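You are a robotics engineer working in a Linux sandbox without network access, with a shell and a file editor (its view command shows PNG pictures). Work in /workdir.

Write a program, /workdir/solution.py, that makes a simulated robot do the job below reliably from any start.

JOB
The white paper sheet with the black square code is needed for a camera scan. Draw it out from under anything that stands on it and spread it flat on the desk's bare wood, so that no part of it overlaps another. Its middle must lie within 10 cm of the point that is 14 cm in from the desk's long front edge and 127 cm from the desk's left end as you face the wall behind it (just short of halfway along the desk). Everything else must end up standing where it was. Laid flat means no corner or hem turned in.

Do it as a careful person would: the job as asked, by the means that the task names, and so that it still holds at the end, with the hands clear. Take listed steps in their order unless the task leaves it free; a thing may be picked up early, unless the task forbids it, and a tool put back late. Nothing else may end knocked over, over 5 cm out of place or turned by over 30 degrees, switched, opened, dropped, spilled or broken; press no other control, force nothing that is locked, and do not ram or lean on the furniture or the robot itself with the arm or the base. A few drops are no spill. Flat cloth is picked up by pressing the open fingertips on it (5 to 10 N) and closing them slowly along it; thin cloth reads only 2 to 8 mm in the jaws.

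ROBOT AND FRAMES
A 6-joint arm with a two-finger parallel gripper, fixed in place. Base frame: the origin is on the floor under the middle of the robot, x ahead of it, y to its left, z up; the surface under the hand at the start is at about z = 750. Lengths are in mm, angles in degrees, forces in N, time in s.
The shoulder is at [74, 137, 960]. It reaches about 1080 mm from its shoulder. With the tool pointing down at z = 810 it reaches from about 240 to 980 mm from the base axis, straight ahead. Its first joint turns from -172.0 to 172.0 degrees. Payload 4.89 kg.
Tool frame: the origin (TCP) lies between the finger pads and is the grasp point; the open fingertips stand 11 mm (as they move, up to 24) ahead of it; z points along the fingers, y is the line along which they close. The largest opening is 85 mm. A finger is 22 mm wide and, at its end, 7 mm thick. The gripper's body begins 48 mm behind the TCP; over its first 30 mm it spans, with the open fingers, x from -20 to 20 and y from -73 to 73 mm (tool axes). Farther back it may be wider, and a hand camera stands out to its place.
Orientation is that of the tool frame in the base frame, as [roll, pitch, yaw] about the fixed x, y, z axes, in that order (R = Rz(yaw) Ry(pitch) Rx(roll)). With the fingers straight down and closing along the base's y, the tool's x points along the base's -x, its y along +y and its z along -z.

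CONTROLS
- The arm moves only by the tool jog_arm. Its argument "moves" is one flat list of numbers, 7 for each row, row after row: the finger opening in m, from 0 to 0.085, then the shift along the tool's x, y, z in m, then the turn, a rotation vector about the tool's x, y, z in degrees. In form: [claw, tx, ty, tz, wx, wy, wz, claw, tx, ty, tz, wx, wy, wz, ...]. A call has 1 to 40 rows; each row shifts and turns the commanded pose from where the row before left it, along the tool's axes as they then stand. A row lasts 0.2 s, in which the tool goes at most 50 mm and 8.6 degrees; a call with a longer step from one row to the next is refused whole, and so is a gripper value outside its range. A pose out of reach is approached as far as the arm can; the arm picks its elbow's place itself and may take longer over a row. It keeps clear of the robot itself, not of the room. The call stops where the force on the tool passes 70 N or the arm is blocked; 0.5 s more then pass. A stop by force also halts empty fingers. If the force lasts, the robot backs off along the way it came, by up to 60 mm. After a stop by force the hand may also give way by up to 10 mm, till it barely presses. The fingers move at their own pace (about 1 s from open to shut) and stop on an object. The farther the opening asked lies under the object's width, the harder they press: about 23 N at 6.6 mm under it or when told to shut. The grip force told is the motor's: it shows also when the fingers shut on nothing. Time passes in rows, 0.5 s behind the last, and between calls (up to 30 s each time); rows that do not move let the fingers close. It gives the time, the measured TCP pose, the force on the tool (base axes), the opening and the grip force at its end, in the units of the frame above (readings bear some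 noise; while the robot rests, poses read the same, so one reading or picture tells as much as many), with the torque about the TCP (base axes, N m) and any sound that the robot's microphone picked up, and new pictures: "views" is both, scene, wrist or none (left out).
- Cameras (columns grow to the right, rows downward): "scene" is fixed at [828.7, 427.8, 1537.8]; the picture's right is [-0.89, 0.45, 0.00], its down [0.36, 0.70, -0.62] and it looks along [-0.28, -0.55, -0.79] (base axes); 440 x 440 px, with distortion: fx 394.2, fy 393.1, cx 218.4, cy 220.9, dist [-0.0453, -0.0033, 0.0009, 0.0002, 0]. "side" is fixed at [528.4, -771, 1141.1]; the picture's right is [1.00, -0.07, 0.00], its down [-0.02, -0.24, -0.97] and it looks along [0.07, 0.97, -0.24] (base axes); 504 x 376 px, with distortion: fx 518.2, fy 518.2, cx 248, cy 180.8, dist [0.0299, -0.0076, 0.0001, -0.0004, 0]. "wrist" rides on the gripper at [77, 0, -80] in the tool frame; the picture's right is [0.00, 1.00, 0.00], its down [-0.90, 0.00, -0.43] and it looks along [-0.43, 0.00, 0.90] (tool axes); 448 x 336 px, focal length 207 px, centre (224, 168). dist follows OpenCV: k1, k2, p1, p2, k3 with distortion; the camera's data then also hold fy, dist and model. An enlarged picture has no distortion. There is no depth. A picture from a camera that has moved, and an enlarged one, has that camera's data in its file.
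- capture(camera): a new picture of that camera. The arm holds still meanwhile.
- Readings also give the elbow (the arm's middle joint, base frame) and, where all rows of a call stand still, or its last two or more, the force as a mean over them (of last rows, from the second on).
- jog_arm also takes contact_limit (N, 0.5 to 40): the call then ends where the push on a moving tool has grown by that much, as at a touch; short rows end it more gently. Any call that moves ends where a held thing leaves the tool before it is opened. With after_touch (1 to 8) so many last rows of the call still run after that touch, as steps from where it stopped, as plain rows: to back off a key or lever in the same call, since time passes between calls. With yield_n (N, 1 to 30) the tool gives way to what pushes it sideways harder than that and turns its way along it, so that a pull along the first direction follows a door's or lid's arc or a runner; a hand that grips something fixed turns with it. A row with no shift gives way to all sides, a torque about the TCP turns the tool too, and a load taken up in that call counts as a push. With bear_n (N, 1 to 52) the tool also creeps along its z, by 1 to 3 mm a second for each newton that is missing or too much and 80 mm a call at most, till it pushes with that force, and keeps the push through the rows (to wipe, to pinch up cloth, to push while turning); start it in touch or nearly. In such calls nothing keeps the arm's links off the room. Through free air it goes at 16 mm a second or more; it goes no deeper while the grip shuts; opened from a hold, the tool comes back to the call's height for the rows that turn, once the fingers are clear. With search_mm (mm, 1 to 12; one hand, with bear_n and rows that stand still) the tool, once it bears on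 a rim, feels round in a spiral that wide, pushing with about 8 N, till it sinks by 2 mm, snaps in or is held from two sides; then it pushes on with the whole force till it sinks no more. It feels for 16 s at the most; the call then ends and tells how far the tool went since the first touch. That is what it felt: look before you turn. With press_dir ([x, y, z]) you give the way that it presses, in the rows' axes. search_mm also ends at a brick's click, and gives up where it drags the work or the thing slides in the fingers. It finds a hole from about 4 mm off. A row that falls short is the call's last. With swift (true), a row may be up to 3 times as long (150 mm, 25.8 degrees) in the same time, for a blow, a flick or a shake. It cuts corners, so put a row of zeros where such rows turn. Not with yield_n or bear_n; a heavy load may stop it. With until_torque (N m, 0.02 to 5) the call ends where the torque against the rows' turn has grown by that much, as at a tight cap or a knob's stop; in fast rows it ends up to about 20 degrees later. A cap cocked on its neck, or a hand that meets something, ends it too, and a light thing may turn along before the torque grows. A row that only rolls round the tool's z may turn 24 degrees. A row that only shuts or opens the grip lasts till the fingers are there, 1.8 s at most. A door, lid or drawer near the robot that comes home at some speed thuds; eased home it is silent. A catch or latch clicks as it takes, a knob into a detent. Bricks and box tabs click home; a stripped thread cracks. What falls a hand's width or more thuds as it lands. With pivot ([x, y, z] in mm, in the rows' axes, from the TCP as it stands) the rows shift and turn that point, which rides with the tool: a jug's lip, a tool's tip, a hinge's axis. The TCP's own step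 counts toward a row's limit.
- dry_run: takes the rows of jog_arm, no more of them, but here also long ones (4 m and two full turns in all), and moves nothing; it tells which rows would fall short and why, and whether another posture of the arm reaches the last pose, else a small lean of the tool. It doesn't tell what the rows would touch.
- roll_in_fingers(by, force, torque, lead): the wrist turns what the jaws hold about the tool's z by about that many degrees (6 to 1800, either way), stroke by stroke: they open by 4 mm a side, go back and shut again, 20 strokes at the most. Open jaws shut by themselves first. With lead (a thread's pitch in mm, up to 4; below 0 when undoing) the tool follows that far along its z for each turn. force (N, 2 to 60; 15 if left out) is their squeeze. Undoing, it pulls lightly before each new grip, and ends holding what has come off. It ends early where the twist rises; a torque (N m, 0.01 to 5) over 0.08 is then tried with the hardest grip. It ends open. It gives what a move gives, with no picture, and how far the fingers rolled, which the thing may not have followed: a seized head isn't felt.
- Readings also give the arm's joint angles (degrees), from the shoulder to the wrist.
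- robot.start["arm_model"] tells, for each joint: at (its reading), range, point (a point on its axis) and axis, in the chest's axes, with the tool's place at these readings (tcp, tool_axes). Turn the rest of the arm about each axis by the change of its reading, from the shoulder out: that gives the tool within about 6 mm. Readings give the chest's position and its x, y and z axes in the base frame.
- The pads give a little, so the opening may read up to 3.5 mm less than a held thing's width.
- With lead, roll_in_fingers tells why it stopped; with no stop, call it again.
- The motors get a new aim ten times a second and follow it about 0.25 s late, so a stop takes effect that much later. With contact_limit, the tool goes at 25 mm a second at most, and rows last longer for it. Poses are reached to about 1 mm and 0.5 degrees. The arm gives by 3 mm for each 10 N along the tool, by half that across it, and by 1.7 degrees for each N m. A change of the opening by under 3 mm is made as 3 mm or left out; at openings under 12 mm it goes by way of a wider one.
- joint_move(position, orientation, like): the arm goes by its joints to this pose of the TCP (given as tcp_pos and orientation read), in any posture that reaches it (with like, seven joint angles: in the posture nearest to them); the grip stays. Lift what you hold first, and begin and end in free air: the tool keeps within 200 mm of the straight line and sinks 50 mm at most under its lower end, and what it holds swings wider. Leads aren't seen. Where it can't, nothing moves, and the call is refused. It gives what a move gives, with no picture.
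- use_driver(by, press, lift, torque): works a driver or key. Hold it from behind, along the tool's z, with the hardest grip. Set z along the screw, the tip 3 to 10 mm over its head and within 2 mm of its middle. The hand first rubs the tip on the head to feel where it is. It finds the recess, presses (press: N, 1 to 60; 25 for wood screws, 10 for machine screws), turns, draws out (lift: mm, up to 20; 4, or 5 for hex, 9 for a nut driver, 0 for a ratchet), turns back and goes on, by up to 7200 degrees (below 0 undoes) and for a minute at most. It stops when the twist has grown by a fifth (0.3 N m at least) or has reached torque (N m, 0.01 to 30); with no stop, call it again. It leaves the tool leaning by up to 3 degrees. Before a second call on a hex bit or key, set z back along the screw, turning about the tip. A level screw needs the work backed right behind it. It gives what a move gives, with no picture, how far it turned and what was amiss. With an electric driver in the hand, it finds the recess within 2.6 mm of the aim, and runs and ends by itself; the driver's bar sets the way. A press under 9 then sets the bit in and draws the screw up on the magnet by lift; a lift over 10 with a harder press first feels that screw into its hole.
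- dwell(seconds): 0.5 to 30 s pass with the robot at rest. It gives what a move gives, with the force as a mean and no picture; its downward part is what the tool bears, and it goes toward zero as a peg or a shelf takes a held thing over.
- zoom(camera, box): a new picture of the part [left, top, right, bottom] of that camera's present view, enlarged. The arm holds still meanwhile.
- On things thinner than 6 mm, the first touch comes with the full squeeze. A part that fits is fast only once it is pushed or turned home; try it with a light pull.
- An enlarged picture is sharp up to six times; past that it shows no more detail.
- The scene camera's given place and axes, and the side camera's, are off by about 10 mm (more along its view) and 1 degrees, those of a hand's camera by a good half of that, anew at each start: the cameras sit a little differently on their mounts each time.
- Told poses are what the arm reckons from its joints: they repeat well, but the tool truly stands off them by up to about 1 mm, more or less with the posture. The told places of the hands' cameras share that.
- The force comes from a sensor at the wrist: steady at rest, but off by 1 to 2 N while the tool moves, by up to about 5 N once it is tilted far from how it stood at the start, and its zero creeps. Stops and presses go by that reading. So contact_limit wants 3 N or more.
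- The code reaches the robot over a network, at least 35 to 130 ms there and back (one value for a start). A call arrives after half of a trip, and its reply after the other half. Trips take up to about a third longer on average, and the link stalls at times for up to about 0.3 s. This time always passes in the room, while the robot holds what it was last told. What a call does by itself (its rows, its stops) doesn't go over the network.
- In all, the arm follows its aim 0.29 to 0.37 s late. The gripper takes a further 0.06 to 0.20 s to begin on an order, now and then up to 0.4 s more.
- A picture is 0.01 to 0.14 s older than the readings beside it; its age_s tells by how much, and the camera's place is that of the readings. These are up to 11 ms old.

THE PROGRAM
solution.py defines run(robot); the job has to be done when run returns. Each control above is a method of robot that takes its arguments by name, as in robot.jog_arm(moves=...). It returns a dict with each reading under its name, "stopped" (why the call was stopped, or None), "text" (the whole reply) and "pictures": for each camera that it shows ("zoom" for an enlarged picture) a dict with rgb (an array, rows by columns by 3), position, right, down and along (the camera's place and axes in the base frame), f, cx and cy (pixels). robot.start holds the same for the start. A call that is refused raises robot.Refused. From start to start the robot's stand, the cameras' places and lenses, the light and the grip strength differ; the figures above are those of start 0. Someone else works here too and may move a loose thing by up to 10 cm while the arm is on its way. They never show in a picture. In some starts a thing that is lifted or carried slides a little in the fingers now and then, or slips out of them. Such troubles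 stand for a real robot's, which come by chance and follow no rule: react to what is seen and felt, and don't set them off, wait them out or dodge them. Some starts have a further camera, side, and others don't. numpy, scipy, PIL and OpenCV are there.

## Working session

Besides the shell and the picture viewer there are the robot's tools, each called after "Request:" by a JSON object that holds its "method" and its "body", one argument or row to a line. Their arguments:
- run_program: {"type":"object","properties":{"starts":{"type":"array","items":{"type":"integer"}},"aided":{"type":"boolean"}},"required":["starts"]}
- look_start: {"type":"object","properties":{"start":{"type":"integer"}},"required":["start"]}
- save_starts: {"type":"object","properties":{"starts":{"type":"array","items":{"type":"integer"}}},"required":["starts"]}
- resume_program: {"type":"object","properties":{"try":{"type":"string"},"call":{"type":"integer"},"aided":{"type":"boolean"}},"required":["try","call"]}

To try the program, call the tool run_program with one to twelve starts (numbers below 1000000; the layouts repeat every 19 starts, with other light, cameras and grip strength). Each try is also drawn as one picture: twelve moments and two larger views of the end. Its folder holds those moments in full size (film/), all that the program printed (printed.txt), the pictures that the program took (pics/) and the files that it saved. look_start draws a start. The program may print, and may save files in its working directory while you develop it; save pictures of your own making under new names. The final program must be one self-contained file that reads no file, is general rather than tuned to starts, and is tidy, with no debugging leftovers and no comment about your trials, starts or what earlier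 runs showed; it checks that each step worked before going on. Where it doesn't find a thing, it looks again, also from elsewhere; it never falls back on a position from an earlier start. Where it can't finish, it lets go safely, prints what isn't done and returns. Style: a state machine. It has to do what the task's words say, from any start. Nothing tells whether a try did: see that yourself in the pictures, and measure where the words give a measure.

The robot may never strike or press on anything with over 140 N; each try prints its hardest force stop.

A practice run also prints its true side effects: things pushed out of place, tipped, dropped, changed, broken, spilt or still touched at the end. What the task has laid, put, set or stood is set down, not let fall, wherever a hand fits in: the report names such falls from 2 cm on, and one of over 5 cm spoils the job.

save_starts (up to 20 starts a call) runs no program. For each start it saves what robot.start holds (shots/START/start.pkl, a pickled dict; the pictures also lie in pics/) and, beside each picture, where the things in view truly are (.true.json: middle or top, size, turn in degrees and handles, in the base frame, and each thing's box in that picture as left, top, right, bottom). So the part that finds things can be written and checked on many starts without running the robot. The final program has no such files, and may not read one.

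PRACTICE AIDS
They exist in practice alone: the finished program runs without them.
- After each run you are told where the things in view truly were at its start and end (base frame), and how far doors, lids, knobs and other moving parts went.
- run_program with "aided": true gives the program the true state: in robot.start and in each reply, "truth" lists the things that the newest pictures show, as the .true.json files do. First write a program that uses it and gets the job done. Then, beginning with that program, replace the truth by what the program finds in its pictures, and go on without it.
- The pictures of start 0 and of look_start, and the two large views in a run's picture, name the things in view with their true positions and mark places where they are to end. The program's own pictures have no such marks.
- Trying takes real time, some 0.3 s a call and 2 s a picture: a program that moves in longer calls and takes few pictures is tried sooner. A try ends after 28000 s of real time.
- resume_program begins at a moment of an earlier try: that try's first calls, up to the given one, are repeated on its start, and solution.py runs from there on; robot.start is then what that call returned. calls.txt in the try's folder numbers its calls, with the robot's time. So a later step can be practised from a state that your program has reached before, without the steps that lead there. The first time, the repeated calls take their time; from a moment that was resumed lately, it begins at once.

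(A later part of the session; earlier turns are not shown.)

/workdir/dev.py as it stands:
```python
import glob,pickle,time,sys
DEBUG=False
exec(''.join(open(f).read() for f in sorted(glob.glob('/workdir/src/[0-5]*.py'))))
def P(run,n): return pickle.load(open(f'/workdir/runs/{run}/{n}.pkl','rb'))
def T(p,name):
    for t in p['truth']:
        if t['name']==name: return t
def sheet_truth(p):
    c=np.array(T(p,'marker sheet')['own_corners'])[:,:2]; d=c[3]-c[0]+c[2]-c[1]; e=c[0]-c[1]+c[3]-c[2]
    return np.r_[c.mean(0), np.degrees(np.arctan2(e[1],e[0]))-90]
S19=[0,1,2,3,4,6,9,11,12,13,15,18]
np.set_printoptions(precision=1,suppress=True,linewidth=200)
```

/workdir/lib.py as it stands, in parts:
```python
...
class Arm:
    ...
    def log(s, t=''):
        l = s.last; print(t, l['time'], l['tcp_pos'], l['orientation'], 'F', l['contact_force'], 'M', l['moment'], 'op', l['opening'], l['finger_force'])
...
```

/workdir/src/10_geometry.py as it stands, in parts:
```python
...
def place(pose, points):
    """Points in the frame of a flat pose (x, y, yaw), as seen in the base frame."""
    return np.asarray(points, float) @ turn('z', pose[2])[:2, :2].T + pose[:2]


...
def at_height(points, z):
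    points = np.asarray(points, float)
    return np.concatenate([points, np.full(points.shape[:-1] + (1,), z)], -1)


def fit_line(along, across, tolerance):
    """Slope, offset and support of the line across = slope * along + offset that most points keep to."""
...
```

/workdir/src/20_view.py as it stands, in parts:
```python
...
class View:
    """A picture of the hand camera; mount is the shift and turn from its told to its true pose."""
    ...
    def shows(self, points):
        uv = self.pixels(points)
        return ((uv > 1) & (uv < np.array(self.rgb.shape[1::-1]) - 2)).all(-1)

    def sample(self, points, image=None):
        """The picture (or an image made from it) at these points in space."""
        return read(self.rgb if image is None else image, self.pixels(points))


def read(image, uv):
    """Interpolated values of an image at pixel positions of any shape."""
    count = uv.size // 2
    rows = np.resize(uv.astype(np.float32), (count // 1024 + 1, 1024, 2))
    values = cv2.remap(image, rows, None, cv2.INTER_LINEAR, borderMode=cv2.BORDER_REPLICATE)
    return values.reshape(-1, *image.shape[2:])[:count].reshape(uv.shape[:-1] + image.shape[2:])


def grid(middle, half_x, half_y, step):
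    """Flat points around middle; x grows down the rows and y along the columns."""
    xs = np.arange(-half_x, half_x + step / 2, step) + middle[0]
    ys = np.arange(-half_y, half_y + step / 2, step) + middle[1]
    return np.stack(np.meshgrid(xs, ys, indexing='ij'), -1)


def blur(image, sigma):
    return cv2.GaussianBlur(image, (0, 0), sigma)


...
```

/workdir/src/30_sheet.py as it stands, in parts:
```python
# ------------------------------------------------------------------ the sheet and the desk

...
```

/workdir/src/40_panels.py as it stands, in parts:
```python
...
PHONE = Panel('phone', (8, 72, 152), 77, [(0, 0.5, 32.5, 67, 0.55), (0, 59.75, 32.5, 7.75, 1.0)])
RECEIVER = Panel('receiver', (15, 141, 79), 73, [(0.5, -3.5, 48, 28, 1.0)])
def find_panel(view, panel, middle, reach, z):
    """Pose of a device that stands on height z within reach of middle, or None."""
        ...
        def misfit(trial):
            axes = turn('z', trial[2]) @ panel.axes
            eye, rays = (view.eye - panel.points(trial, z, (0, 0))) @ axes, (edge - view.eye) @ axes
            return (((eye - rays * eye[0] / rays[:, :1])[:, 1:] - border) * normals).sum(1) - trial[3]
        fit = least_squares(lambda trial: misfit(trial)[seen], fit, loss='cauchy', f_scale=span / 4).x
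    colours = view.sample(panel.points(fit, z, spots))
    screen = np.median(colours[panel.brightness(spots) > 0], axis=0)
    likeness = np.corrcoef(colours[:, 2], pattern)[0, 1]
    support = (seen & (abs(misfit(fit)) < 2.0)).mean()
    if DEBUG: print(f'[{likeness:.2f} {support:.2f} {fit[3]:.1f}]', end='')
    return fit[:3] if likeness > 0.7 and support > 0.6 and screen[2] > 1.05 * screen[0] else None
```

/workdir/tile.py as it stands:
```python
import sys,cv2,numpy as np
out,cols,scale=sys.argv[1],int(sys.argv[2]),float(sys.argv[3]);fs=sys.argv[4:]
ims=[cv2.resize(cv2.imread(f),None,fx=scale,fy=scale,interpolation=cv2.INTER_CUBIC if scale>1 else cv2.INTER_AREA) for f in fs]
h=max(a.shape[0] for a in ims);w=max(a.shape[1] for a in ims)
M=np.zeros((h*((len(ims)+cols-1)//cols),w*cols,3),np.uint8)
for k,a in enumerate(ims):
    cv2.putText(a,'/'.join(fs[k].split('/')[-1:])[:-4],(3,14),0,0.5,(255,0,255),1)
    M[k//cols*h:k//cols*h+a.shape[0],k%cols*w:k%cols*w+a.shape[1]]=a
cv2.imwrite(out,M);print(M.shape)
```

View /tmp/a.png

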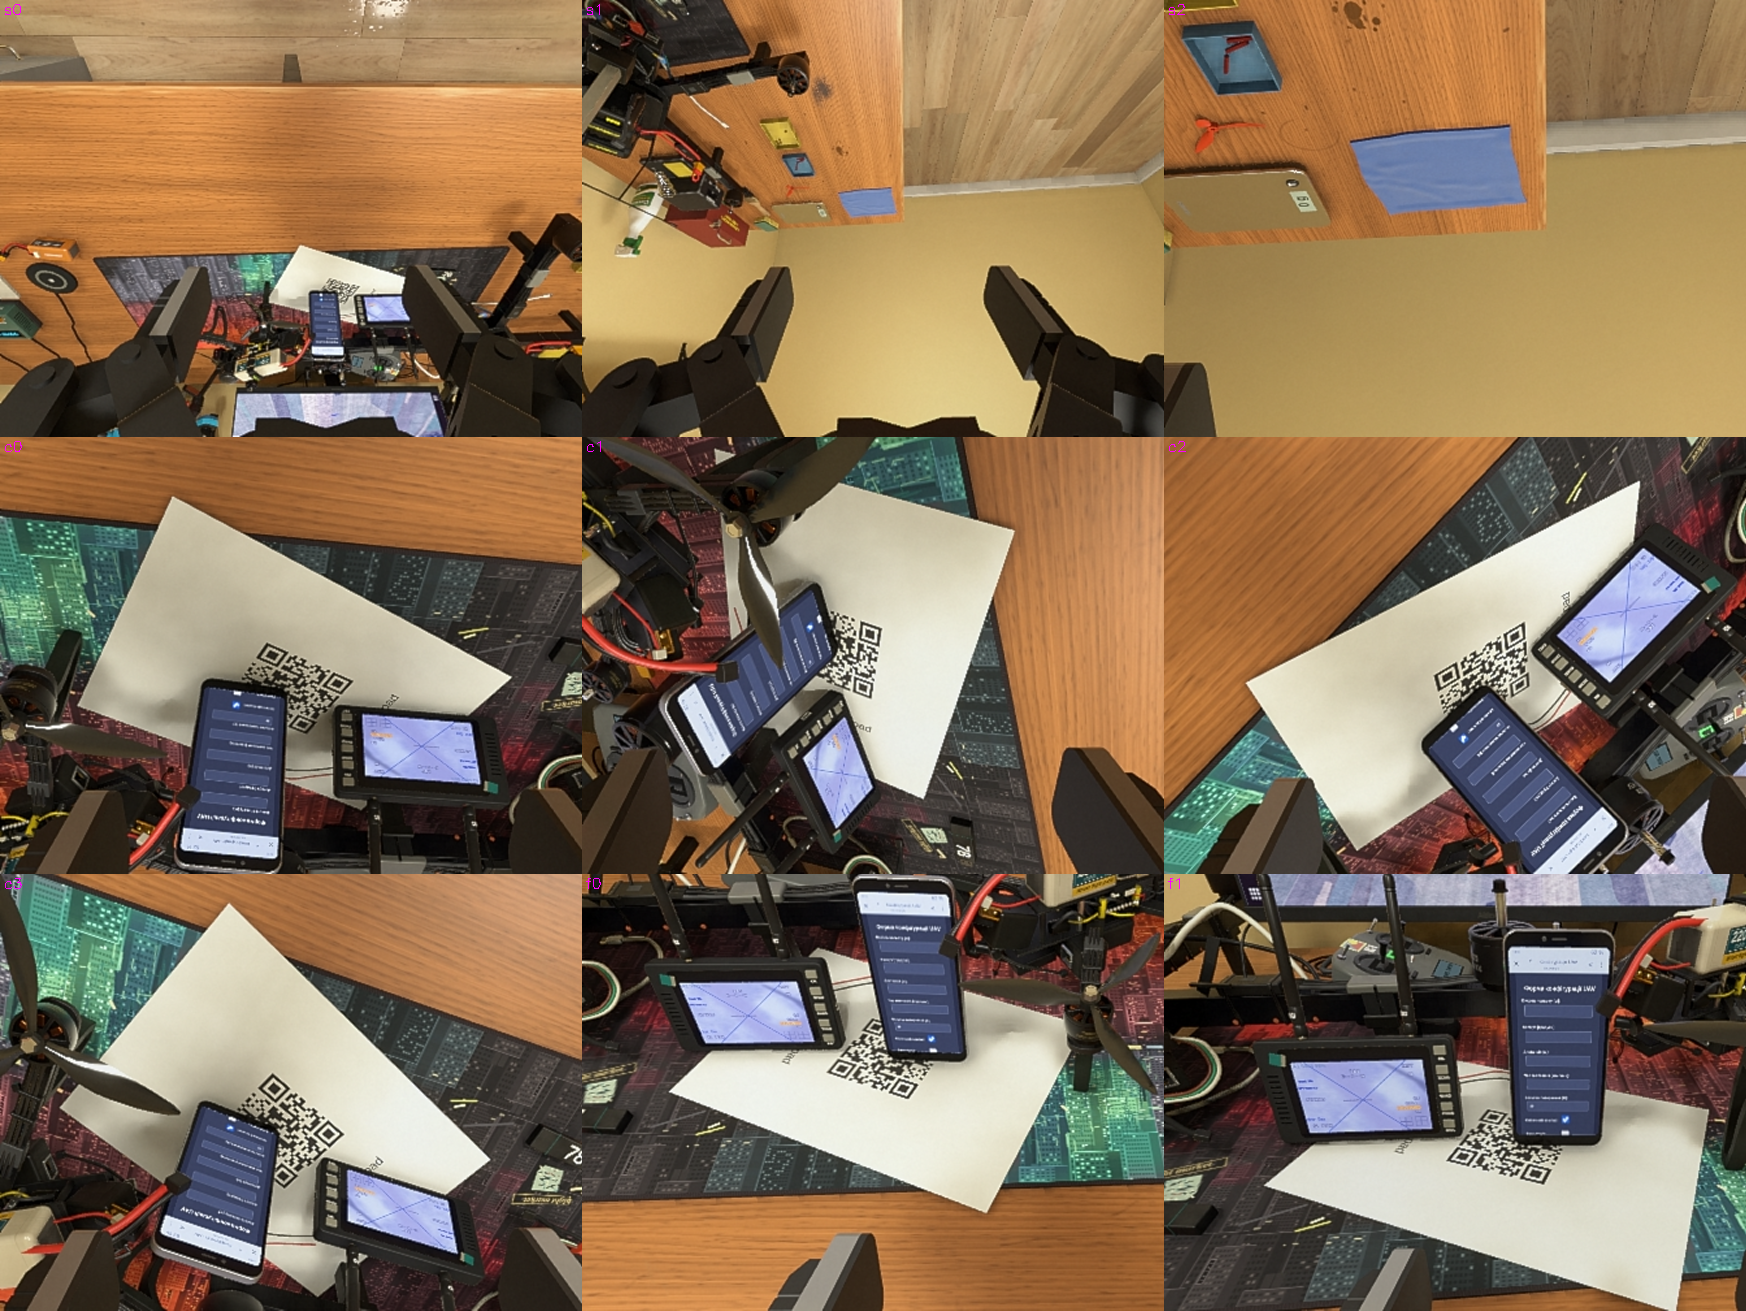

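```bash
cd /workdir && for r in 009 012 015 016 017 018; do echo "=== $r"; awk '/^def run/{p=1} p' runs/${r}_start0/solution.py; done; echo; awk '/^def run/{p=1} p' runs/019_start0/solution.py
```

```text
=== 009
def run(robot):
    a = Arm(robot)
    a.go([480, -80, 1050], DOWN)
    jmove(a, [620, -80, 1000], att(0, 60, 180), [-20, 0, 0, 130, 10, -90, 0])
    a.go([700, 30, 880], att(-3, 72, 180)); a.shot('p0')
    R = att(-3, 78, 180); G = np.array([926, 24.3, 810]); z = R[:, 2]
    a.go(G - 110 * z, R); a.shot('p1'); print(a.last['joint angles'])
    a.go(G - 40 * z, step=20); a.shot('p2')
    a.go(G - 0 * z, contact_limit=5, step=10); sidez(a, 'p3', G)
    r = a.grip(60, 1, views='wrist'); tru(r)
    r = a.go(a.p + [0, 0, 6], step=3); r = a.grip(60, 3, views='wrist'); tru(r)
    r = a.go(a.p + [0, 21, 0], step=5, views='wrist'); tru(r); sidez(a, 'p4', G)
    r = a.go([715, a.p[1], a.p[2]], step=15, views='wrist'); tru(r); sidez(a, 'p5', a.p)
    r = a.go([700, -250, a.p[2] - 2], step=20, views='wrist'); tru(r)
    r = a.go(a.p - [0, 0, 12], step=2, contact_limit=3, views='wrist'); tru(r)
    r = a.grip(85, 1, views='wrist'); tru(r)
    r = a.go(a.p - 80 * z, step=20, views='wrist'); tru(r); a.shot('p6'); print(a.last['joint angles'])
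    a.go([620, -80, 1000], att(0, 60, 180))
    jmove(a, [480, -80, 1050], DOWN, [-20, 0, 0, 100, 106, 90, -20])
    a.go([800, 60, 1000], att(0, 5)); pic = a.shot('p7')
    a.shot('p8', box=box_at(pic, np.array([1000, 75, 753.]), 3.5))
=== 012
def run(robot):
    a = Arm(robot)
    stroke(a, [858, 108], [[-30, 12], [-32, 13]], 22); a.shot('p0')
    stroke(a, [758, 72], [[-25, 0], [-25, 0], [-25, 0]], 12)
    a.go([720, 60, 1000], att(0, -5), claw=85); pic = a.shot('p1')
    a.go([860, 60, 1000], att(0, -10)); pic = a.shot('p2')
    r = robot.zoom(camera='wrist', box=box_at(pic, np.array([880, 75, 753.]), 2.5)); tru(r, N); cv2.imwrite('p3.png', r['pictures']['zoom']['rgb'][..., ::-1])
=== 015
def run(robot):
    a = Arm(robot)
    R = att(-5,0)
    a.go([890,50,950], R, claw=20)
    a.go([890,50,810], R, step=20)
    a.go([885,66,790], R, step=20); a.shot('p0')
    a.go(a.p+[0,0,-18], contact_limit=3, step=2)
    r=shift(a,[[0,0,0]]*3, bear_n=2)
    for i in range(6):
        r=shift(a,[[2.5,0.3,0]]*4, views='wrist', bear_n=2); tr2(r)
        cv2.imwrite('p%d.png'%(i+1), r['pictures']['wrist']['rgb'][...,::-1])
    a.go(a.p+[0,0,10]); a.shot('p7'); a.go([900,40,830], att(0,0)); a.go([880,40,1000], att(0,0), claw=85); pic=a.shot('p8')
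=== 016
def run(robot):
    a = Arm(robot); a.claw=20
    e = a.p + a.R @ [11,0,24]
    for i,(dx,dy,yaw,lean) in enumerate([(12,3,-3,8),(30,8,2,18),(48,13,6,27),(64,17,9,34)]):
        p,R = edgepose(e+[dx,dy,0], yaw, lean)
        r = a.jog(a.rows(p,R,step=2.5,turn=1.5), bear_n=2, views='wrist'); a.log(); tr2(r); sv('p%d'%i, r)
    a.go(a.p+[0,0,6]); a.shot('p4')
    a.go([940,75,800], att(-3,5), step=20); a.shot('p5')
    a.go([915,75,960], att(0,0), step=20); a.go([880,60,1000], att(0,5), claw=85); pic=a.shot('p6')
    r = robot.zoom(camera='wrist', box=box_at(pic, np.array([990, 75, 753.]), 3)); tr2(r); sv('p7', r, 'zoom')
=== 017
def run(robot):
    a = Arm(robot)
    a.go([700,60,1000], att(0,0), claw=70)
    p,R = pushpose((819-25,164+7), -15)
    a.go([680,100,900], R); a.shot('p0')
    a.go(p+[-30,8,30], R); a.go(p, R, step=10); a.shot('p1')
    for i,(c,yaw) in enumerate([((819,164),-15),((835,163),-11),((855,164),-5),((880,167),1),((905,170),3),((928,172),1)]):
        p,R = pushpose(c,yaw)
        r = a.jog(a.rows(p,R,step=3,turn=1.5), views='wrist'); a.log(); tr2(r); sv('p%d'%(i+2), r)
    a.go(a.p+[-60,0,20]); a.go([700,80,1000], att(0,10), claw=85); pic=a.shot('p8')
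=== 018
def run(robot):
    a = Arm(robot)
    a.go([740,30,800], att(-15), claw=0)
    a.go([740,30,755], contact_limit=4, step=5)
    a.grip(0,3,bear_n=10)
    for i,(xy,yaw) in enumerate([((705,10),-15),((660,-15),-15),((610,-50),0),((562,-80),18.6)]):
        r = a.jog(a.rows(np.array([*xy,a.p[2]]),att(yaw),step=4,turn=1.5), bear_n=10, views='wrist'); a.log(); tr2(r); tru(r,('marker sheet',)); sv('p%d'%i, r)
    a.go(a.p+[0,0,30]); a.go([560,-20,1050], att(0,5), claw=85); pic=a.shot('p4'); tr2(a.last)
    a.go([480,-80,1050], DOWN)
    jmove(a,[620,-80,1000], att(0,60,180), [-20,0,0,130,10,-90,0])
    R=att(-3,78,180)
    G=np.array([700,-250,807.])
    a.go(G-R[:,2]*90+[0,0,60],R); a.shot('p5')
    a.go(G-R[:,2]*80,R); a.go(G,R,step=10); a.shot('p6')
    a.grip(60,2)
    a.go(a.p+[0,0,10],step=5)
    a.go([715,45,817],R,step=20); a.go([926,45,817],R,step=15); a.shot('p7')
    a.go([926,24.3,817],R,step=5)
    a.go([926,24.3,800],R,step=2,contact_limit=3)
    a.grip(85,2); a.go(a.p-R[:,2]*80,step=10); a.go([700,30,880],att(-3,72,180),views='wrist'); tr2(a.last); a.shot('p8')
    a.go([620,-80,1000], att(0,60,180))

def run(robot):
    a = Arm(robot)
    a.go([470,-50,1100], att(0,12), claw=85)
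    r = keep(a,'s0')
    S = np.array(truth_of(r,'marker sheet')['centre'])
    p,R = a.look(np.array([480,S[1]+40,1300.]), [600,1200,750]); a.go(p,R); keep(a,'s1'); keep(a,'s2',[600,1200,750],3)
    Q = S+[-40,0,0]
    for i,(eye,roll) in enumerate([((-300,-40,330),0),((-230,-240,300),-35),((-330,0,250),45),((-190,-70,400),0)]):
        p,R = a.look(S+eye, Q+[40,0,0], roll); a.go(p,R); print(a.last['joint angles']); keep(a,'c%d'%i,Q,2)
    a.go([480,S[1]-143,1050], DOWN)
    jmove(a,[620,S[1]-143,1000], att(0,60,180), [-20,0,0,130,10,-90,0]); keep(a,'f0',Q,2)
    a.go(S+[-217,-33,127], att(-3,72,180)); r=keep(a,'f1',S+[0,30,50],1.6); tr2(r)
    ph = truth_of(r,'phone'); G = np.array(ph['centre'])+[-4,0.3,-18]; R=att(ph['yaw']+90,78,180)
    a.go(G-R[:,2]*110,R); r=keep(a,'f2',ph['centre'],1.4); tr2(r)
    a.go(G-R[:,2]*45,R,step=15); r=keep(a,'f3'); tr2(r)
```

```bash
cd /workdir && for r in 015 016 017 018; do echo "=== $r"; cut -c1-330 runs/${r}_start0/printed.txt | grep -v '^go' | head -40; done
```

```text
=== 015
STOP stopped in row 8: the force on the tool changed by as much as was asked; the commanded pose now lies on the row's line, as far along as the tool got
sh 80.0 [885.1, 66.4, 778.3] [179.7, 0.3, 174.7] F [0.1, 0.3, 2.1] M [-0.03, 0.05, 0.01] op 20.0 0.1
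sh 81.6 [895.0, 67.3, 778.1] [179.8, 0.1, 174.6] F [-4.1, -1.6, 5.3] M [0.01, 0.01, -0.01] op 20.0 0.1
      [('marke', [779.0, 62.0, 752.0], None), ('red j', [889.0, 45.0, 754.0], None), ('black', [879.0, 51.0, 754.0], None), ('video', [831.0, 161.0, 793.0], -105.0)]
sh 83.2 [905.2, 68.3, 778.3] [179.7, 0.1, 174.6] F [-3.6, -1.3, 4.2] M [0.0, 0.05, -0.01] op 20.0 0.1
      [('marke', [779.0, 62.0, 752.0], None), ('red j', [899.0, 47.0, 754.0], None), ('black', [889.0, 52.0, 754.0], None), ('video', [831.0, 161.0, 793.0], -105.0)]
sh 84.8 [915.4, 68.9, 778.3] [179.7, 0.1, 174.6] F [-2.0, -0.3, 2.6] M [-0.02, 0.05, 0.0] op 20.0 0.1
      [('marke', [779.0, 62.0, 752.0], None), ('red j', [908.0, 48.0, 754.0], None), ('black', [899.0, 53.0, 754.0], None), ('video', [831.0, 161.0, 793.0], -105.0)]
sh 86.4 [925.3, 70.5, 778.2] [179.7, 0.1, 174.7] F [-3.4, 0.0, 4.2] M [-0.02, 0.13, -0.02] op 20.0 0.0
      [('marke', [779.0, 62.0, 752.0], None), ('red j', [917.0, 50.0, 754.0], None), ('black', [909.0, 54.0, 754.0], None), ('video', [832.0, 161.0, 793.0], -105.0)]
sh 87.9 [935.5, 71.4, 778.5] [179.7, 0.1, 174.7] F [-1.6, 0.1, 1.9] M [-0.02, 0.03, -0.01] op 20.0 0.1
      [('marke', [779.0, 62.0, 752.0], None), ('red j', [927.0, 51.0, 754.0], None), ('black', [919.0, 55.0, 754.0], None), ('video', [832.0, 161.0, 793.0], -105.0)]
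sh 89.5 [946.1, 72.4, 778.5] [179.7, 0.2, 174.7] F [-0.8, -0.1, 0.6] M [0.0, -0.02, -0.02] op 20.0 0.0
      [('marke', [779.0, 62.0, 752.0], None), ('red j', [937.0, 52.0, 754.0], None), ('black', [930.0, 56.0, 754.0], None), ('video', [832.0, 161.0, 793.0], -105.0)]
=== 016
 91.5 [954.6, 76.3, 778.8] [179.9, 7.9, 177.1] F [0.0, -0.4, 1.2] M [-0.04, 0.14, -0.01] op 20.0 0.1
      [('marke', [779.0, 62.0, 752.0], None), ('black', [940.0, 59.0, 754.0], None), ('red j', [940.0, 53.0, 754.0], None), ('video', [832.0, 161.0, 793.0], -105.0, 73), ('aisle', [856.0, -106.0, 857.0], None)]
 93.9 [969.0, 81.3, 779.1] [-179.8, 18.0, -177.9] F [0.5, -0.1, 3.0] M [-0.1, 0.25, -0.03] op 20.0 0.2
      [('marke', [779.0, 62.0, 752.0], None), ('black', [957.0, 65.0, 754.0], None), ('red j', [957.0, 57.0, 754.0], None), ('video', [832.0, 161.0, 793.0], -105.0, 73)]
 96.1 [982.8, 86.0, 779.4] [-179.9, 27.0, -174.0] F [1.4, 0.6, 1.9] M [-0.17, 0.32, -0.06] op 20.0 0.2
      [('marke', [779.0, 62.0, 752.0], None), ('black', [974.0, 69.0, 754.0], None), ('red j', [973.0, 61.0, 754.0], None), ('video', [832.0, 161.0, 793.0], -105.0, 73)]
 98.1 [995.5, 90.8, 778.9] [179.9, 34.1, -171.1] F [1.6, 0.5, 3.4] M [-0.21, 0.5, -0.07] op 20.0 0.1
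      [('marke', [779.0, 62.0, 752.0], None), ('black', [990.0, 75.0, 754.0], None), ('red j', [988.0, 64.0, 754.0], None), ('video', [832.0, 161.0, 793.0], -105.0, 73)]
      [('marke', [779.0, 62.0, 752.0], None), ('aisle', [856.0, -106.0, 857.0], None), ('video', [832.0, 161.0, 793.0], -105.0, 73)]
=== 017
 115.6 [799.7, 169.5, 777.8] [-179.9, 41.9, 164.9] F [4.2, 1.3, 1.3] M [-0.16, 0.6, -0.25] op 69.9 0.5
      [('marke', [779.0, 62.0, 752.0], None), ('video', [832.0, 161.0, 793.0], -105.0, 73), ('black', [990.0, 75.0, 754.0], None), ('red j', [988.0, 64.0, 754.0], None), ('aisle', [856.0, -106.0, 857.0], None)]
 117.6 [815.7, 166.5, 778.6] [-179.9, 42.4, 169.1] F [3.5, 1.0, 1.1] M [-0.13, 0.61, -0.21] op 69.9 0.0
      [('marke', [780.0, 62.0, 752.0], None), ('video', [848.0, 160.0, 793.0], -101.0, 73), ('black', [990.0, 75.0, 754.0], None), ('red j', [988.0, 64.0, 754.0], None), ('aisle', [856.0, -106.0, 857.0], None)]
 119.8 [835.5, 166.3, 778.8] [-179.9, 41.9, 174.9] F [2.8, 1.8, 1.5] M [-0.21, 0.61, -0.24] op 69.9 0.8
      [('marke', [795.0, 57.0, 752.0], None), ('video', [868.0, 162.0, 793.0], -95.0, 73), ('black', [990.0, 75.0, 754.0], None), ('red j', [988.0, 64.0, 754.0], None), ('aisle', [856.0, -106.0, 857.0], None)]
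 122.3 [859.8, 166.4, 778.7] [179.8, 42.0, -179.1] F [3.2, 2.1, 1.5] M [-0.27, 0.55, -0.21] op 69.9 0.4
      [('marke', [802.0, 55.0, 753.0], None), ('video', [892.0, 165.0, 793.0], -89.0, 73), ('black', [990.0, 75.0, 754.0], None), ('red j', [988.0, 64.0, 754.0], None)]
 124.9 [884.8, 169.1, 778.4] [-179.7, 41.7, -176.8] F [2.4, 2.5, 2.1] M [-0.28, 0.54, -0.16] op 69.9 0.2
      [('marke', [802.0, 55.0, 753.0], None), ('video', [917.0, 168.0, 793.0], -87.0, 73), ('black', [990.0, 75.0, 754.0], None), ('red j', [988.0, 64.0, 754.0], None)]
 127.3 [908.0, 172.0, 779.5] [179.6, 41.9, -179.3] F [2.2, 1.5, 2.0] M [-0.22, 0.5, -0.17] op 69.9 0.3
      [('marke', [802.0, 55.0, 753.0], None), ('video', [940.0, 169.0, 793.0], -89.0, 73), ('black', [990.0, 75.0, 754.0], None), ('red j', [988.0, 64.0, 754.0], None)]
=== 018
STOP stopped in row 8: the force on the tool changed by as much as was asked; the commanded pose now lies on the row's line, as far along as the tool got
grip 136.4 [740.5, 29.7, 774.5] [-179.8, -0.2, 164.5] F [-3.1, 0.1, 11.3] M [0.03, 0.04, -0.01] op 0.0 17.0
 139.3 [707.4, 9.7, 774.4] [179.9, 0.4, 165.0] F [3.5, 2.1, 10.1] M [0.02, 0.07, 0.01] op 0.0 16.7
      [('marke', [769.0, 37.0, 752.0], None), ('aisle', [856.0, -106.0, 857.0], None), ('phone', [704.0, -250.0, 825.0], -93.0, 77), ('video', [927.0, 168.0, 793.0], -100.0, 73), ('red j', [988.0, 64.0, 754.0], None), ('black', [990.0, 75.0, 754.0], None)]
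   T marker sheet {'centre': [769.0, 37.0, 752.0], 'top_z': 754.0, 'own_corners': [[759.0, 219.0, 753.0], [601.0, -32.0, 752.0], [779.0, -144.0, 753.0], [937.0, 107.0, 753.0]], 'lies_open': 1.0}
 142.9 [659.9, -15.4, 774.5] [-179.9, 0.2, 165.5] F [3.0, 1.4, 10.4] M [0.02, 0.04, 0.0] op 0.0 16.1
      [('marke', [721.0, 12.0, 751.0], None), ('aisle', [856.0, -106.0, 857.0], None), ('phone', [704.0, -250.0, 825.0], -93.0, 77), ('video', [921.0, 169.0, 793.0], -104.0, 73), ('red j', [988.0, 64.0, 754.0], None), ('black', [990.0, 75.0, 754.0], None)]
   T marker sheet {'centre': [721.0, 12.0, 751.0], 'top_z': 754.0, 'own_corners': [[712.0, 193.0, 750.0], [553.0, -57.0, 751.0], [730.0, -170.0, 750.0], [890.0, 81.0, 753.0]], 'lies_open': 1.0}
 146.9 [610.3, -50.2, 774.7] [179.7, -0.1, 179.9] F [3.4, 1.9, 11.1] M [-0.04, 0.0, -0.01] op 0.0 16.9
      [('marke', [663.0, -8.0, 751.0], None), ('phone', [704.0, -250.0, 825.0], -93.0, 77), ('aisle', [856.0, -106.0, 857.0], None), ('video', [921.0, 169.0, 793.0], -104.0, 73), ('red j', [988.0, 64.0, 754.0], None), ('black', [990.0, 75.0, 754.0], None)]
   T marker sheet {'centre': [663.0, -8.0, 751.0], 'top_z': 755.0, 'own_corners': [[609.0, 165.0, 750.0], [517.0, -117.0, 751.0], [717.0, -182.0, 750.0], [808.0, 101.0, 755.0]], 'lies_open': 1.0}
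 150.7 [561.5, -80.6, 774.6] [-179.8, 0.1, -161.6] F [2.8, 1.3, 8.7] M [0.03, 0.04, -0.01] op 0.0 16.6
      [('marke', [598.0, -24.0, 750.0], None), ('phone', [704.0, -250.0, 825.0], -93.0, 77), ('aisle', [856.0, -106.0, 857.0], None), ('video', [921.0, 169.0, 793.0], -104.0, 73)]
   T marker sheet {'centre': [598.0, -24.0, 750.0], 'top_z': 753.0, 'own_corners': [[492.0, 124.0, 750.0], [494.0, -173.0, 751.0], [704.0, -172.0, 750.0], [702.0, 125.0, 750.0]], 'lies_open': 1.0}
      [('marke', [597.0, -24.0, 750.0], None), ('phone', [704.0, -250.0, 825.0], -93.0, 77), ('aisle', [856.0, -106.0, 857.0], None)]
jm 159.2 [619.8, -80.1, 1000.1] [-179.9, -60.1, -0.2] F [6.3, 2.5, 2.2] M [-0.23, 0.77, -0.34] op 84.7 0.1
[-34.8, 5.7, 0.0, 111.6, -7.7, -60.4, -19.0] None
grip 166.8 [699.4, -249.8, 806.6] [179.1, -78.2, -2.0] F [7.3, 3.7, 2.8] M [-0.17, 0.62, -0.65] op 72.2 22.4
STOP stopped in row 7: the force on the tool changed by as much as was asked; the commanded pose now lies on the row's line, as far along as the tool got
grip 180.8 [926.1, 24.3, 809.6] [179.2, -78.3, -2.5] F [7.9, 3.8, 2.0] M [-0.16, 0.58, -0.63] op 85.1 0.1
      [('marke', [597.0, -24.0, 750.0], None), ('aisle', [856.0, -106.0, 857.0], None), ('phone', [930.0, 24.0, 828.0], -93.0, 77), ('video', [921.0, 169.0, 793.0], -104.0, 73), ('red j', [988.0, 64.0, 754.0], None)]
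```

```bash
cd /workdir && python tile.py /tmp/a.png 3 1.4 runs/012_start0/{p1,p2,p3}.png runs/021_start0/p2.png runs/016_start0/{p6,p7}.png; python - <<'E'
from dev import *
cal=pickle.load(open('cal19.pkl','rb'))
for s,(m,z) in cal.items(): print(s,np.round(m,2),round(z,1))
import glob
for f in sorted(glob.glob('shots/*/start.pkl'))[:20]:
    d=pickle.load(open(f,'rb')); print(f,d['tcp_pos'],d['orientation'],list(d['pictures']))
print([k for k in d])
E
```

```text
(940, 1881, 3)
0 [-7.8  2.7 -5.5  0.2  0.5  0.1] 752.7
1 [ 2.6 -2.8 -3.3  0.5  0.5  0.6] 753.1
2 [ 6.   4.3 -0.3  0.7  0.5  0.3] 753.3
3 [ 0.   5.4 -6.5  0.2 -0.3  0.1] 752.6
4 [  0.    0.1 -11.3   0.6   0.    0.4] 753.2
6 [  2.5  -6.5 -17.    0.1   0.7  -0.1] 752.2
9 [ 3.9 -1.4 -7.1 -0.1  0.2 -0.1] 752.1
11 [-0.8  2.1  4.2  0.5 -0.1  0.2] 752.5
12 [ 2.  -1.5 -4.1 -0.1  0.3 -1. ] 753.1
13 [-5.2 -5.6 -8.6 -0.  -0.6  0.5] 753.3
15 [-1.8  4.4 -0.6  0.3  0.5  0. ] 753.5
18 [-4.6  4.5 -2.9 -0.5  0.1 -0.3] 752.7
shots/0/start.pkl [630.4, 76.2, 1025.4] [180.0, 0.0, 179.8] ['scene', 'wrist', 'side']
shots/1/start.pkl [355.4, -295.4, 1021.8] [180.0, 0.0, 180.0] ['scene', 'wrist', 'side']
shots/10/start.pkl [468.9, -404.7, 1076.8] [180.0, 0.0, -180.0] ['scene', 'wrist', 'side']
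shots/11/start.pkl [585.5, 271.4, 1054.9] [-180.0, 0.0, 179.9] ['scene', 'wrist', 'side']
shots/12/start.pkl [636.0, -66.0, 988.2] [180.0, 0.0, -180.0] ['scene', 'wrist', 'side']
shots/13/start.pkl [442.7, -105.5, 1069.9] [-180.0, 0.0, -180.0] ['scene', 'wrist', 'side']
shots/14/start.pkl [508.7, 235.1, 987.7] [180.0, -0.1, -180.0] ['scene', 'wrist', 'side']
shots/15/start.pkl [523.1, 201.2, 1053.9] [180.0, 0.0, 179.9] ['scene', 'wrist', 'side']
shots/16/start.pkl [490.4, -394.6, 985.3] [-180.0, 0.0, 179.9] ['scene', 'wrist', 'side']
shots/17/start.pkl [503.5, -340.6, 985.9] [-180.0, 0.0, -180.0] ['scene', 'wrist', 'side']
shots/18/start.pkl [539.1, 152.2, 1001.2] [179.9, -0.1, 179.9] ['scene', 'wrist', 'side']
shots/2/start.pkl [385.5, -229.2, 1033.7] [-180.0, 0.0, 180.0] ['scene', 'wrist', 'side']
shots/3/start.pkl [470.4, -153.7, 985.8] [180.0, 0.0, 180.0] ['scene', 'wrist', 'side']
shots/4/start.pkl [563.2, 51.1, 1062.6] [179.9, -0.1, 180.0] ['scene', 'wrist', 'side']
shots/5/start.pkl [444.4, -38.9, 1042.7] [-179.9, 0.1, 180.0] ['scene', 'wrist', 'side']
shots/6/start.pkl [437.3, -327.0, 1039.1] [-180.0, 0.0, 180.0] ['scene', 'wrist', 'side']
shots/7/start.pkl [542.7, 140.1, 1009.6] [179.9, 0.0, 179.9] ['scene', 'wrist', 'side']
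shots/8/start.pkl [624.2, 131.1, 1005.1] [-180.0, 0.0, -180.0] ['scene', 'wrist', 'side']
shots/9/start.pkl [521.9, 205.9, 1002.2] [-180.0, 0.1, 180.0] ['scene', 'wrist', 'side']
['stopped', 'text', 'time', 'tcp_pos', 'orientation', 'contact_force', 'moment', 'opening', 'finger_force', 'joint angles', 'elbow', 'chest position', 'chest axes', 'pictures', 'arm_model']
```

View /tmp/a.png

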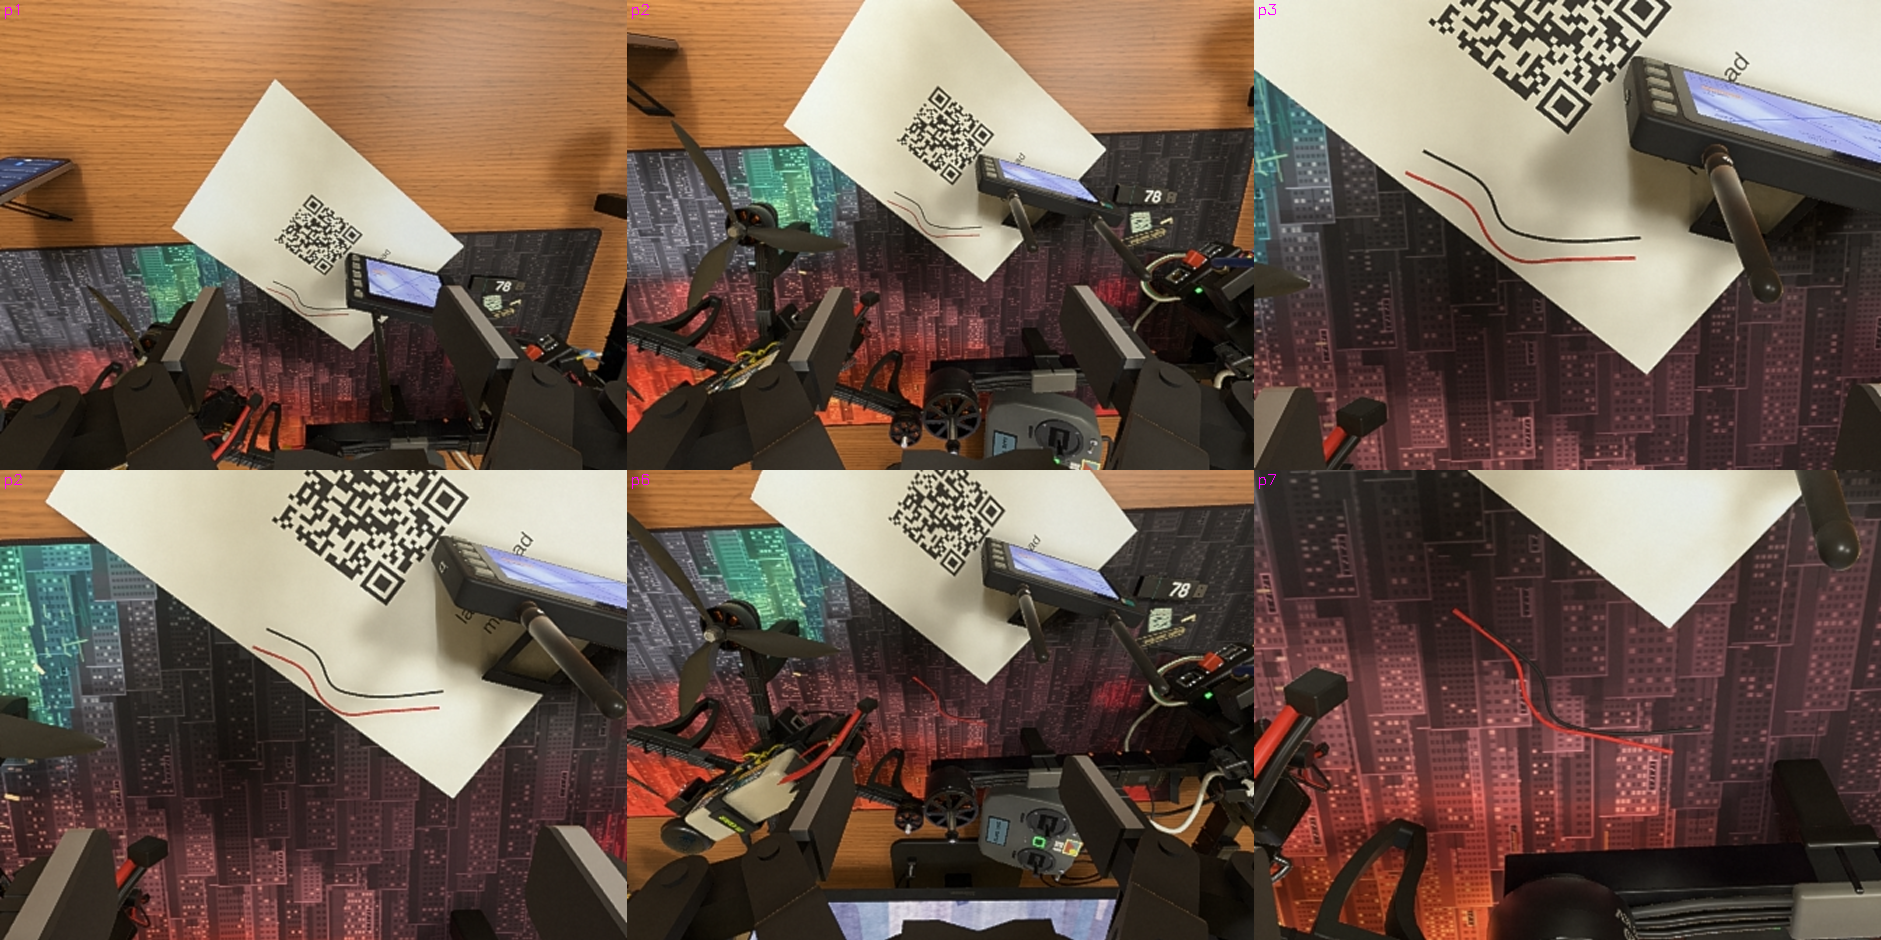

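```bash
cd /workdir && cat > src/35_desk.py <<'E'
# ------------------------------------------------------------------ the desk

def tint(rgb):
    return np.log((rgb[..., :2] + 5) / (rgb[..., 1:] + 5))


def is_wood(view, points, wood):
    """Which of these points in space the view shows in the tint of the desk's wood."""
    rgb = view.sample(points, blur(view.rgb, 1.0))
    return view.shows(points) & (rgb[..., 0] > 45) & (abs(tint(rgb) - wood) < [0.13, 0.22]).all(-1)


def find_wood_end(view, wood, start, length, half_width, z):
    """Pose of the straight border at which the wood ends when going ahead from the pose start, or None."""
    step = 3.0
    local = grid((length / 2, 0), length / 2, half_width, step)[:, ::3]
    points = at_height(place(start, local), z)
    mask = cv2.morphologyEx(is_wood(view, points, wood).astype(np.uint8), cv2.MORPH_OPEN, np.ones((7, 1)))
    last = len(mask) - 1 - mask[::-1].argmax(0)
    strips = np.flatnonzero(mask.any(0) & (last < len(mask) - 6))
    strips = strips[view.shows(points[last[strips] + 6, strips])]
    if len(strips) < 0.4 * mask.shape[1]:
        return None
    slope, offset, support = fit_line(local[0, strips, 1], (last[strips] + 0.5) * step, 1.5 * step)
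    if support < 0.35 * mask.shape[1]:
        return None
    return np.r_[place(start, (offset, 0)), start[2] - np.degrees(np.arctan(slope))]

E
python - <<'E'
import re
s=open('src/40_panels.py').read()
s=s.replace("""    if DEBUG: print(f'[{likeness:.2f} {support:.2f} {fit[3]:.1f}]', end='')\n""","")
s=s.replace("""            return (((eye - rays * eye[0] / rays[:, :1])[:, 1:] - border) * normals).sum(1) - trial[3]""","""            hits = (eye - rays * eye[0] / rays[:, :1])[:, 1:]
            return ((hits - border) * normals).sum(1) - trial[3] * abs(normals[:, 0])""")
s=s.replace("likeness > 0.7","likeness > 0.65")
open('src/40_panels.py','w').write(s)
s=open('src/30_sheet.py').read().replace("the sheet and the desk","the sheet"); open('src/30_sheet.py','w').write(s)
E
cat > t11.py <<'E'
from dev import *
cal=pickle.load(open('cal19.pkl','rb'))
for s in S19:
    m,z=cal[s]; r=f'019_start{s}'
    v=View(P(r,'s0'),m); S=sheet_truth(P(r,'s0')); sh=S[1]-62.5
    wood=np.median(tint(v.sample(at_height(grid(S[:2]-[230,0],40,120,4),z))).reshape(-1,2),0)
    f=find_wood_end(v,wood,np.r_[S[0]-200,S[1]-50,180],500,300,z)
    mt=find_wood_end(v,wood,np.r_[S[0]-300,S[1]-50,0],300,300,z)
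    out=[f-[0,sh,0],mt-[0,sh,0]]
    for n in ('s1','s2'):
        e=find_wood_end(View(P(r,n),m),wood,np.r_[place(f,(-140,-700)),f[2]-90],1200,110,z)
        out.append(None if e is None else e-[0,sh,0])
    print(s,*out)
    o=[]
    for n in ('c0','c3','f0','f1','f2'):
        for pan,nm in ((PHONE,'phone'),(RECEIVER,'video receiver')):
            if n=='f2' and pan is RECEIVER: continue
            p=P(r,n); t=np.array(T(P(r,'c0'),nm)['centre'][:2]); q=find_panel(View(p,m),pan,t+[20,-30],110,z)
            o.append('None' if q is None else '%3.0f%3.0f%3.0f|'%(*(q[:2]-t),q[2]))
    print('    ',*o)
E
time python t11.py
```

```text
0 [465.6  12.5 179. ] [780.4  12.5   1.8] [ 626.3 1238.8   89.9] [ 626.3 1240.3   90.2]
       0 -0 -3|   0 -0  1|  -0 -0 -3|  -0  0  1|  -0 -0 -3|   0  0  1|   1 -0 -3|   1  0  1|   0 -0 -3|
1 [464.8  12.5 179.7] [780.8  12.5   1.6] [ 611.4 1235.6   90.2] [ 611.5 1236.5   89.5]
      -1 -0 -3|   0 -1  1|   0  0 -3|   1 -1  1|  -1 -0 -3|   1 -1  1|  -2  1 -3|   0 -0  1|   1  1 -3|
2 [467.4  12.5 179.5] [782.8  12.5   1.5] [ 618.2 1233.3   90. ] [ 618.2 1237.7   89.5]
       0 -1 -3|   3 -2  1|   0 -2 -3|   2 -2  1|  -0 -2 -3|   2 -2  1|  -1 -1 -3|   3 -2  1|   2 -1 -3|
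3 [466.7  12.5 179.2] [780.4  12.5   1.7] [ 624.8 1235.6   89.9] [ 624.8 1240.7   90.2]
      -2 -2 -3|   1 -3  1|  -1 -1 -3|   0 -2  1|  -2 -2 -3|   1 -2  1|  -3 -1 -3|   1 -2  1|   2 -1 -3|
4 [459.4  12.5 178.9] [776.5  12.5   1.4] [ 623.3 1236.6   88.4] [ 623.4 1241.2   89. ]
      -3 -0 -3|  -2  1  1|  -3  0 -3|  -2  1  1|  -3  0 -4|  -2  1  0|  -4  0 -4|  -3  1  0|  -5 -0 -4|
6 [463.9  12.5 179.3] [778.7  12.5   1.7] [ 617.9 1234.2   89.8] [ 618.  1240.4   90.3]
      -2  0 -3|  -1 -1  1|  -1 -0 -3|  -1 -1  1|  -2 -0 -3|  -1 -1  1|  -1  0 -3|  -0 -0  1|  -0 -0 -3|
9 [467.6  12.5 179.8] [780.9  12.5   1.9] [ 612.7 1229.6   90.8] [ 612.7 1235.5   89.9]
      -0 -1 -3|   2 -2  1|   0 -1 -3|   1 -3  1|  -0 -2 -3|   2 -2  1|  -3 -0 -2|   2 -2  1|   4  0 -2|
11 [464.4  12.5 179.5] [780.1  12.5   1.6] [ 615.8 1230.4   89.9] [ 615.8 1236.4   89.8]
      -0 -1 -3|   0 -1  1|  -0 -1 -3|   0 -1  1|  -1 -1 -3|   1 -1  1|  -1 -1 -3|  -0 -1  1|  -0 -1 -3|
12 [464.8  12.5 179.7] [780.8  12.5   1.9] [ 612.2 1234.7   90.4] [ 612.2 1240.6   90.2]
       1  1 -3|   1  1  1|   0  1 -3|   0  1  1|   0  1 -3|   1  2  1|   1  0 -2|   1  1  1|   0  0 -3|
13 [461.2  12.5 178.3] [781.2  12.5   1.5] [ 637.8 1236.2   89.2] [ 637.9 1240.1   89.8]
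      -0  0 -3|   0  0  1|  -0  0 -3|   0  0  1|  -0 -0 -3|   0  0  1|  -1  0 -3|  -0 -0  1|  -1 -0 -3|
15 [461.6  12.5 178.7] [779.7  12.5   1.7] [ 629.4 1237.5   89.6] [ 629.5 1242.    89.3]
      -1 -1 -3|  -0 -2  1|  -1 -1 -3|  -0 -1  1|  -1 -2 -3|   0 -1  0|  -4 -2 -3|  -1 -2  1|  -1 -2 -3|
18 [464.4  12.5 179.5] [779.1  12.5   1.7] [ 614.8 1244.1   89.9] [ 614.8 1248.4   90.3]
      -2  1 -3|  -0  1  1|  -1  1 -3|  -1  1  1|  -2  1 -3|  -0  1  1|  -6  2 -4|  -1  1  1|  -0  1 -3|
real	0m53.256s
user	1m6.289s
sys	0m5.020s
```

```bash
cd /workdir && cat > t12.py <<'E'
from dev import *
cal=pickle.load(open('cal19.pkl','rb'))
rows=[]
for s in (0,4,13,15):
    m,z=cal[s]; r=f'019_start{s}'
    v=View(P(r,'s0'),m); S=sheet_truth(P(r,'s0'))
    wood=np.median(tint(v.sample(at_height(grid(S[:2]-[230,0],40,120,4),z))).reshape(-1,2),0)
    g=at_height(grid((460,S[1]-50),40,400,0.5),z)
    im=v.sample(g); mk=is_wood(v,g,wood)
    im2=im.copy(); im2[~mk]=0; im2[80]=[0,255,0]
    rows+= [im,im2]
cv2.imwrite('/tmp/a.png',np.vstack(rows)[...,::-1].clip(0,255).astype(np.uint8))
E
python t12.py
```

```text
(no output)
```

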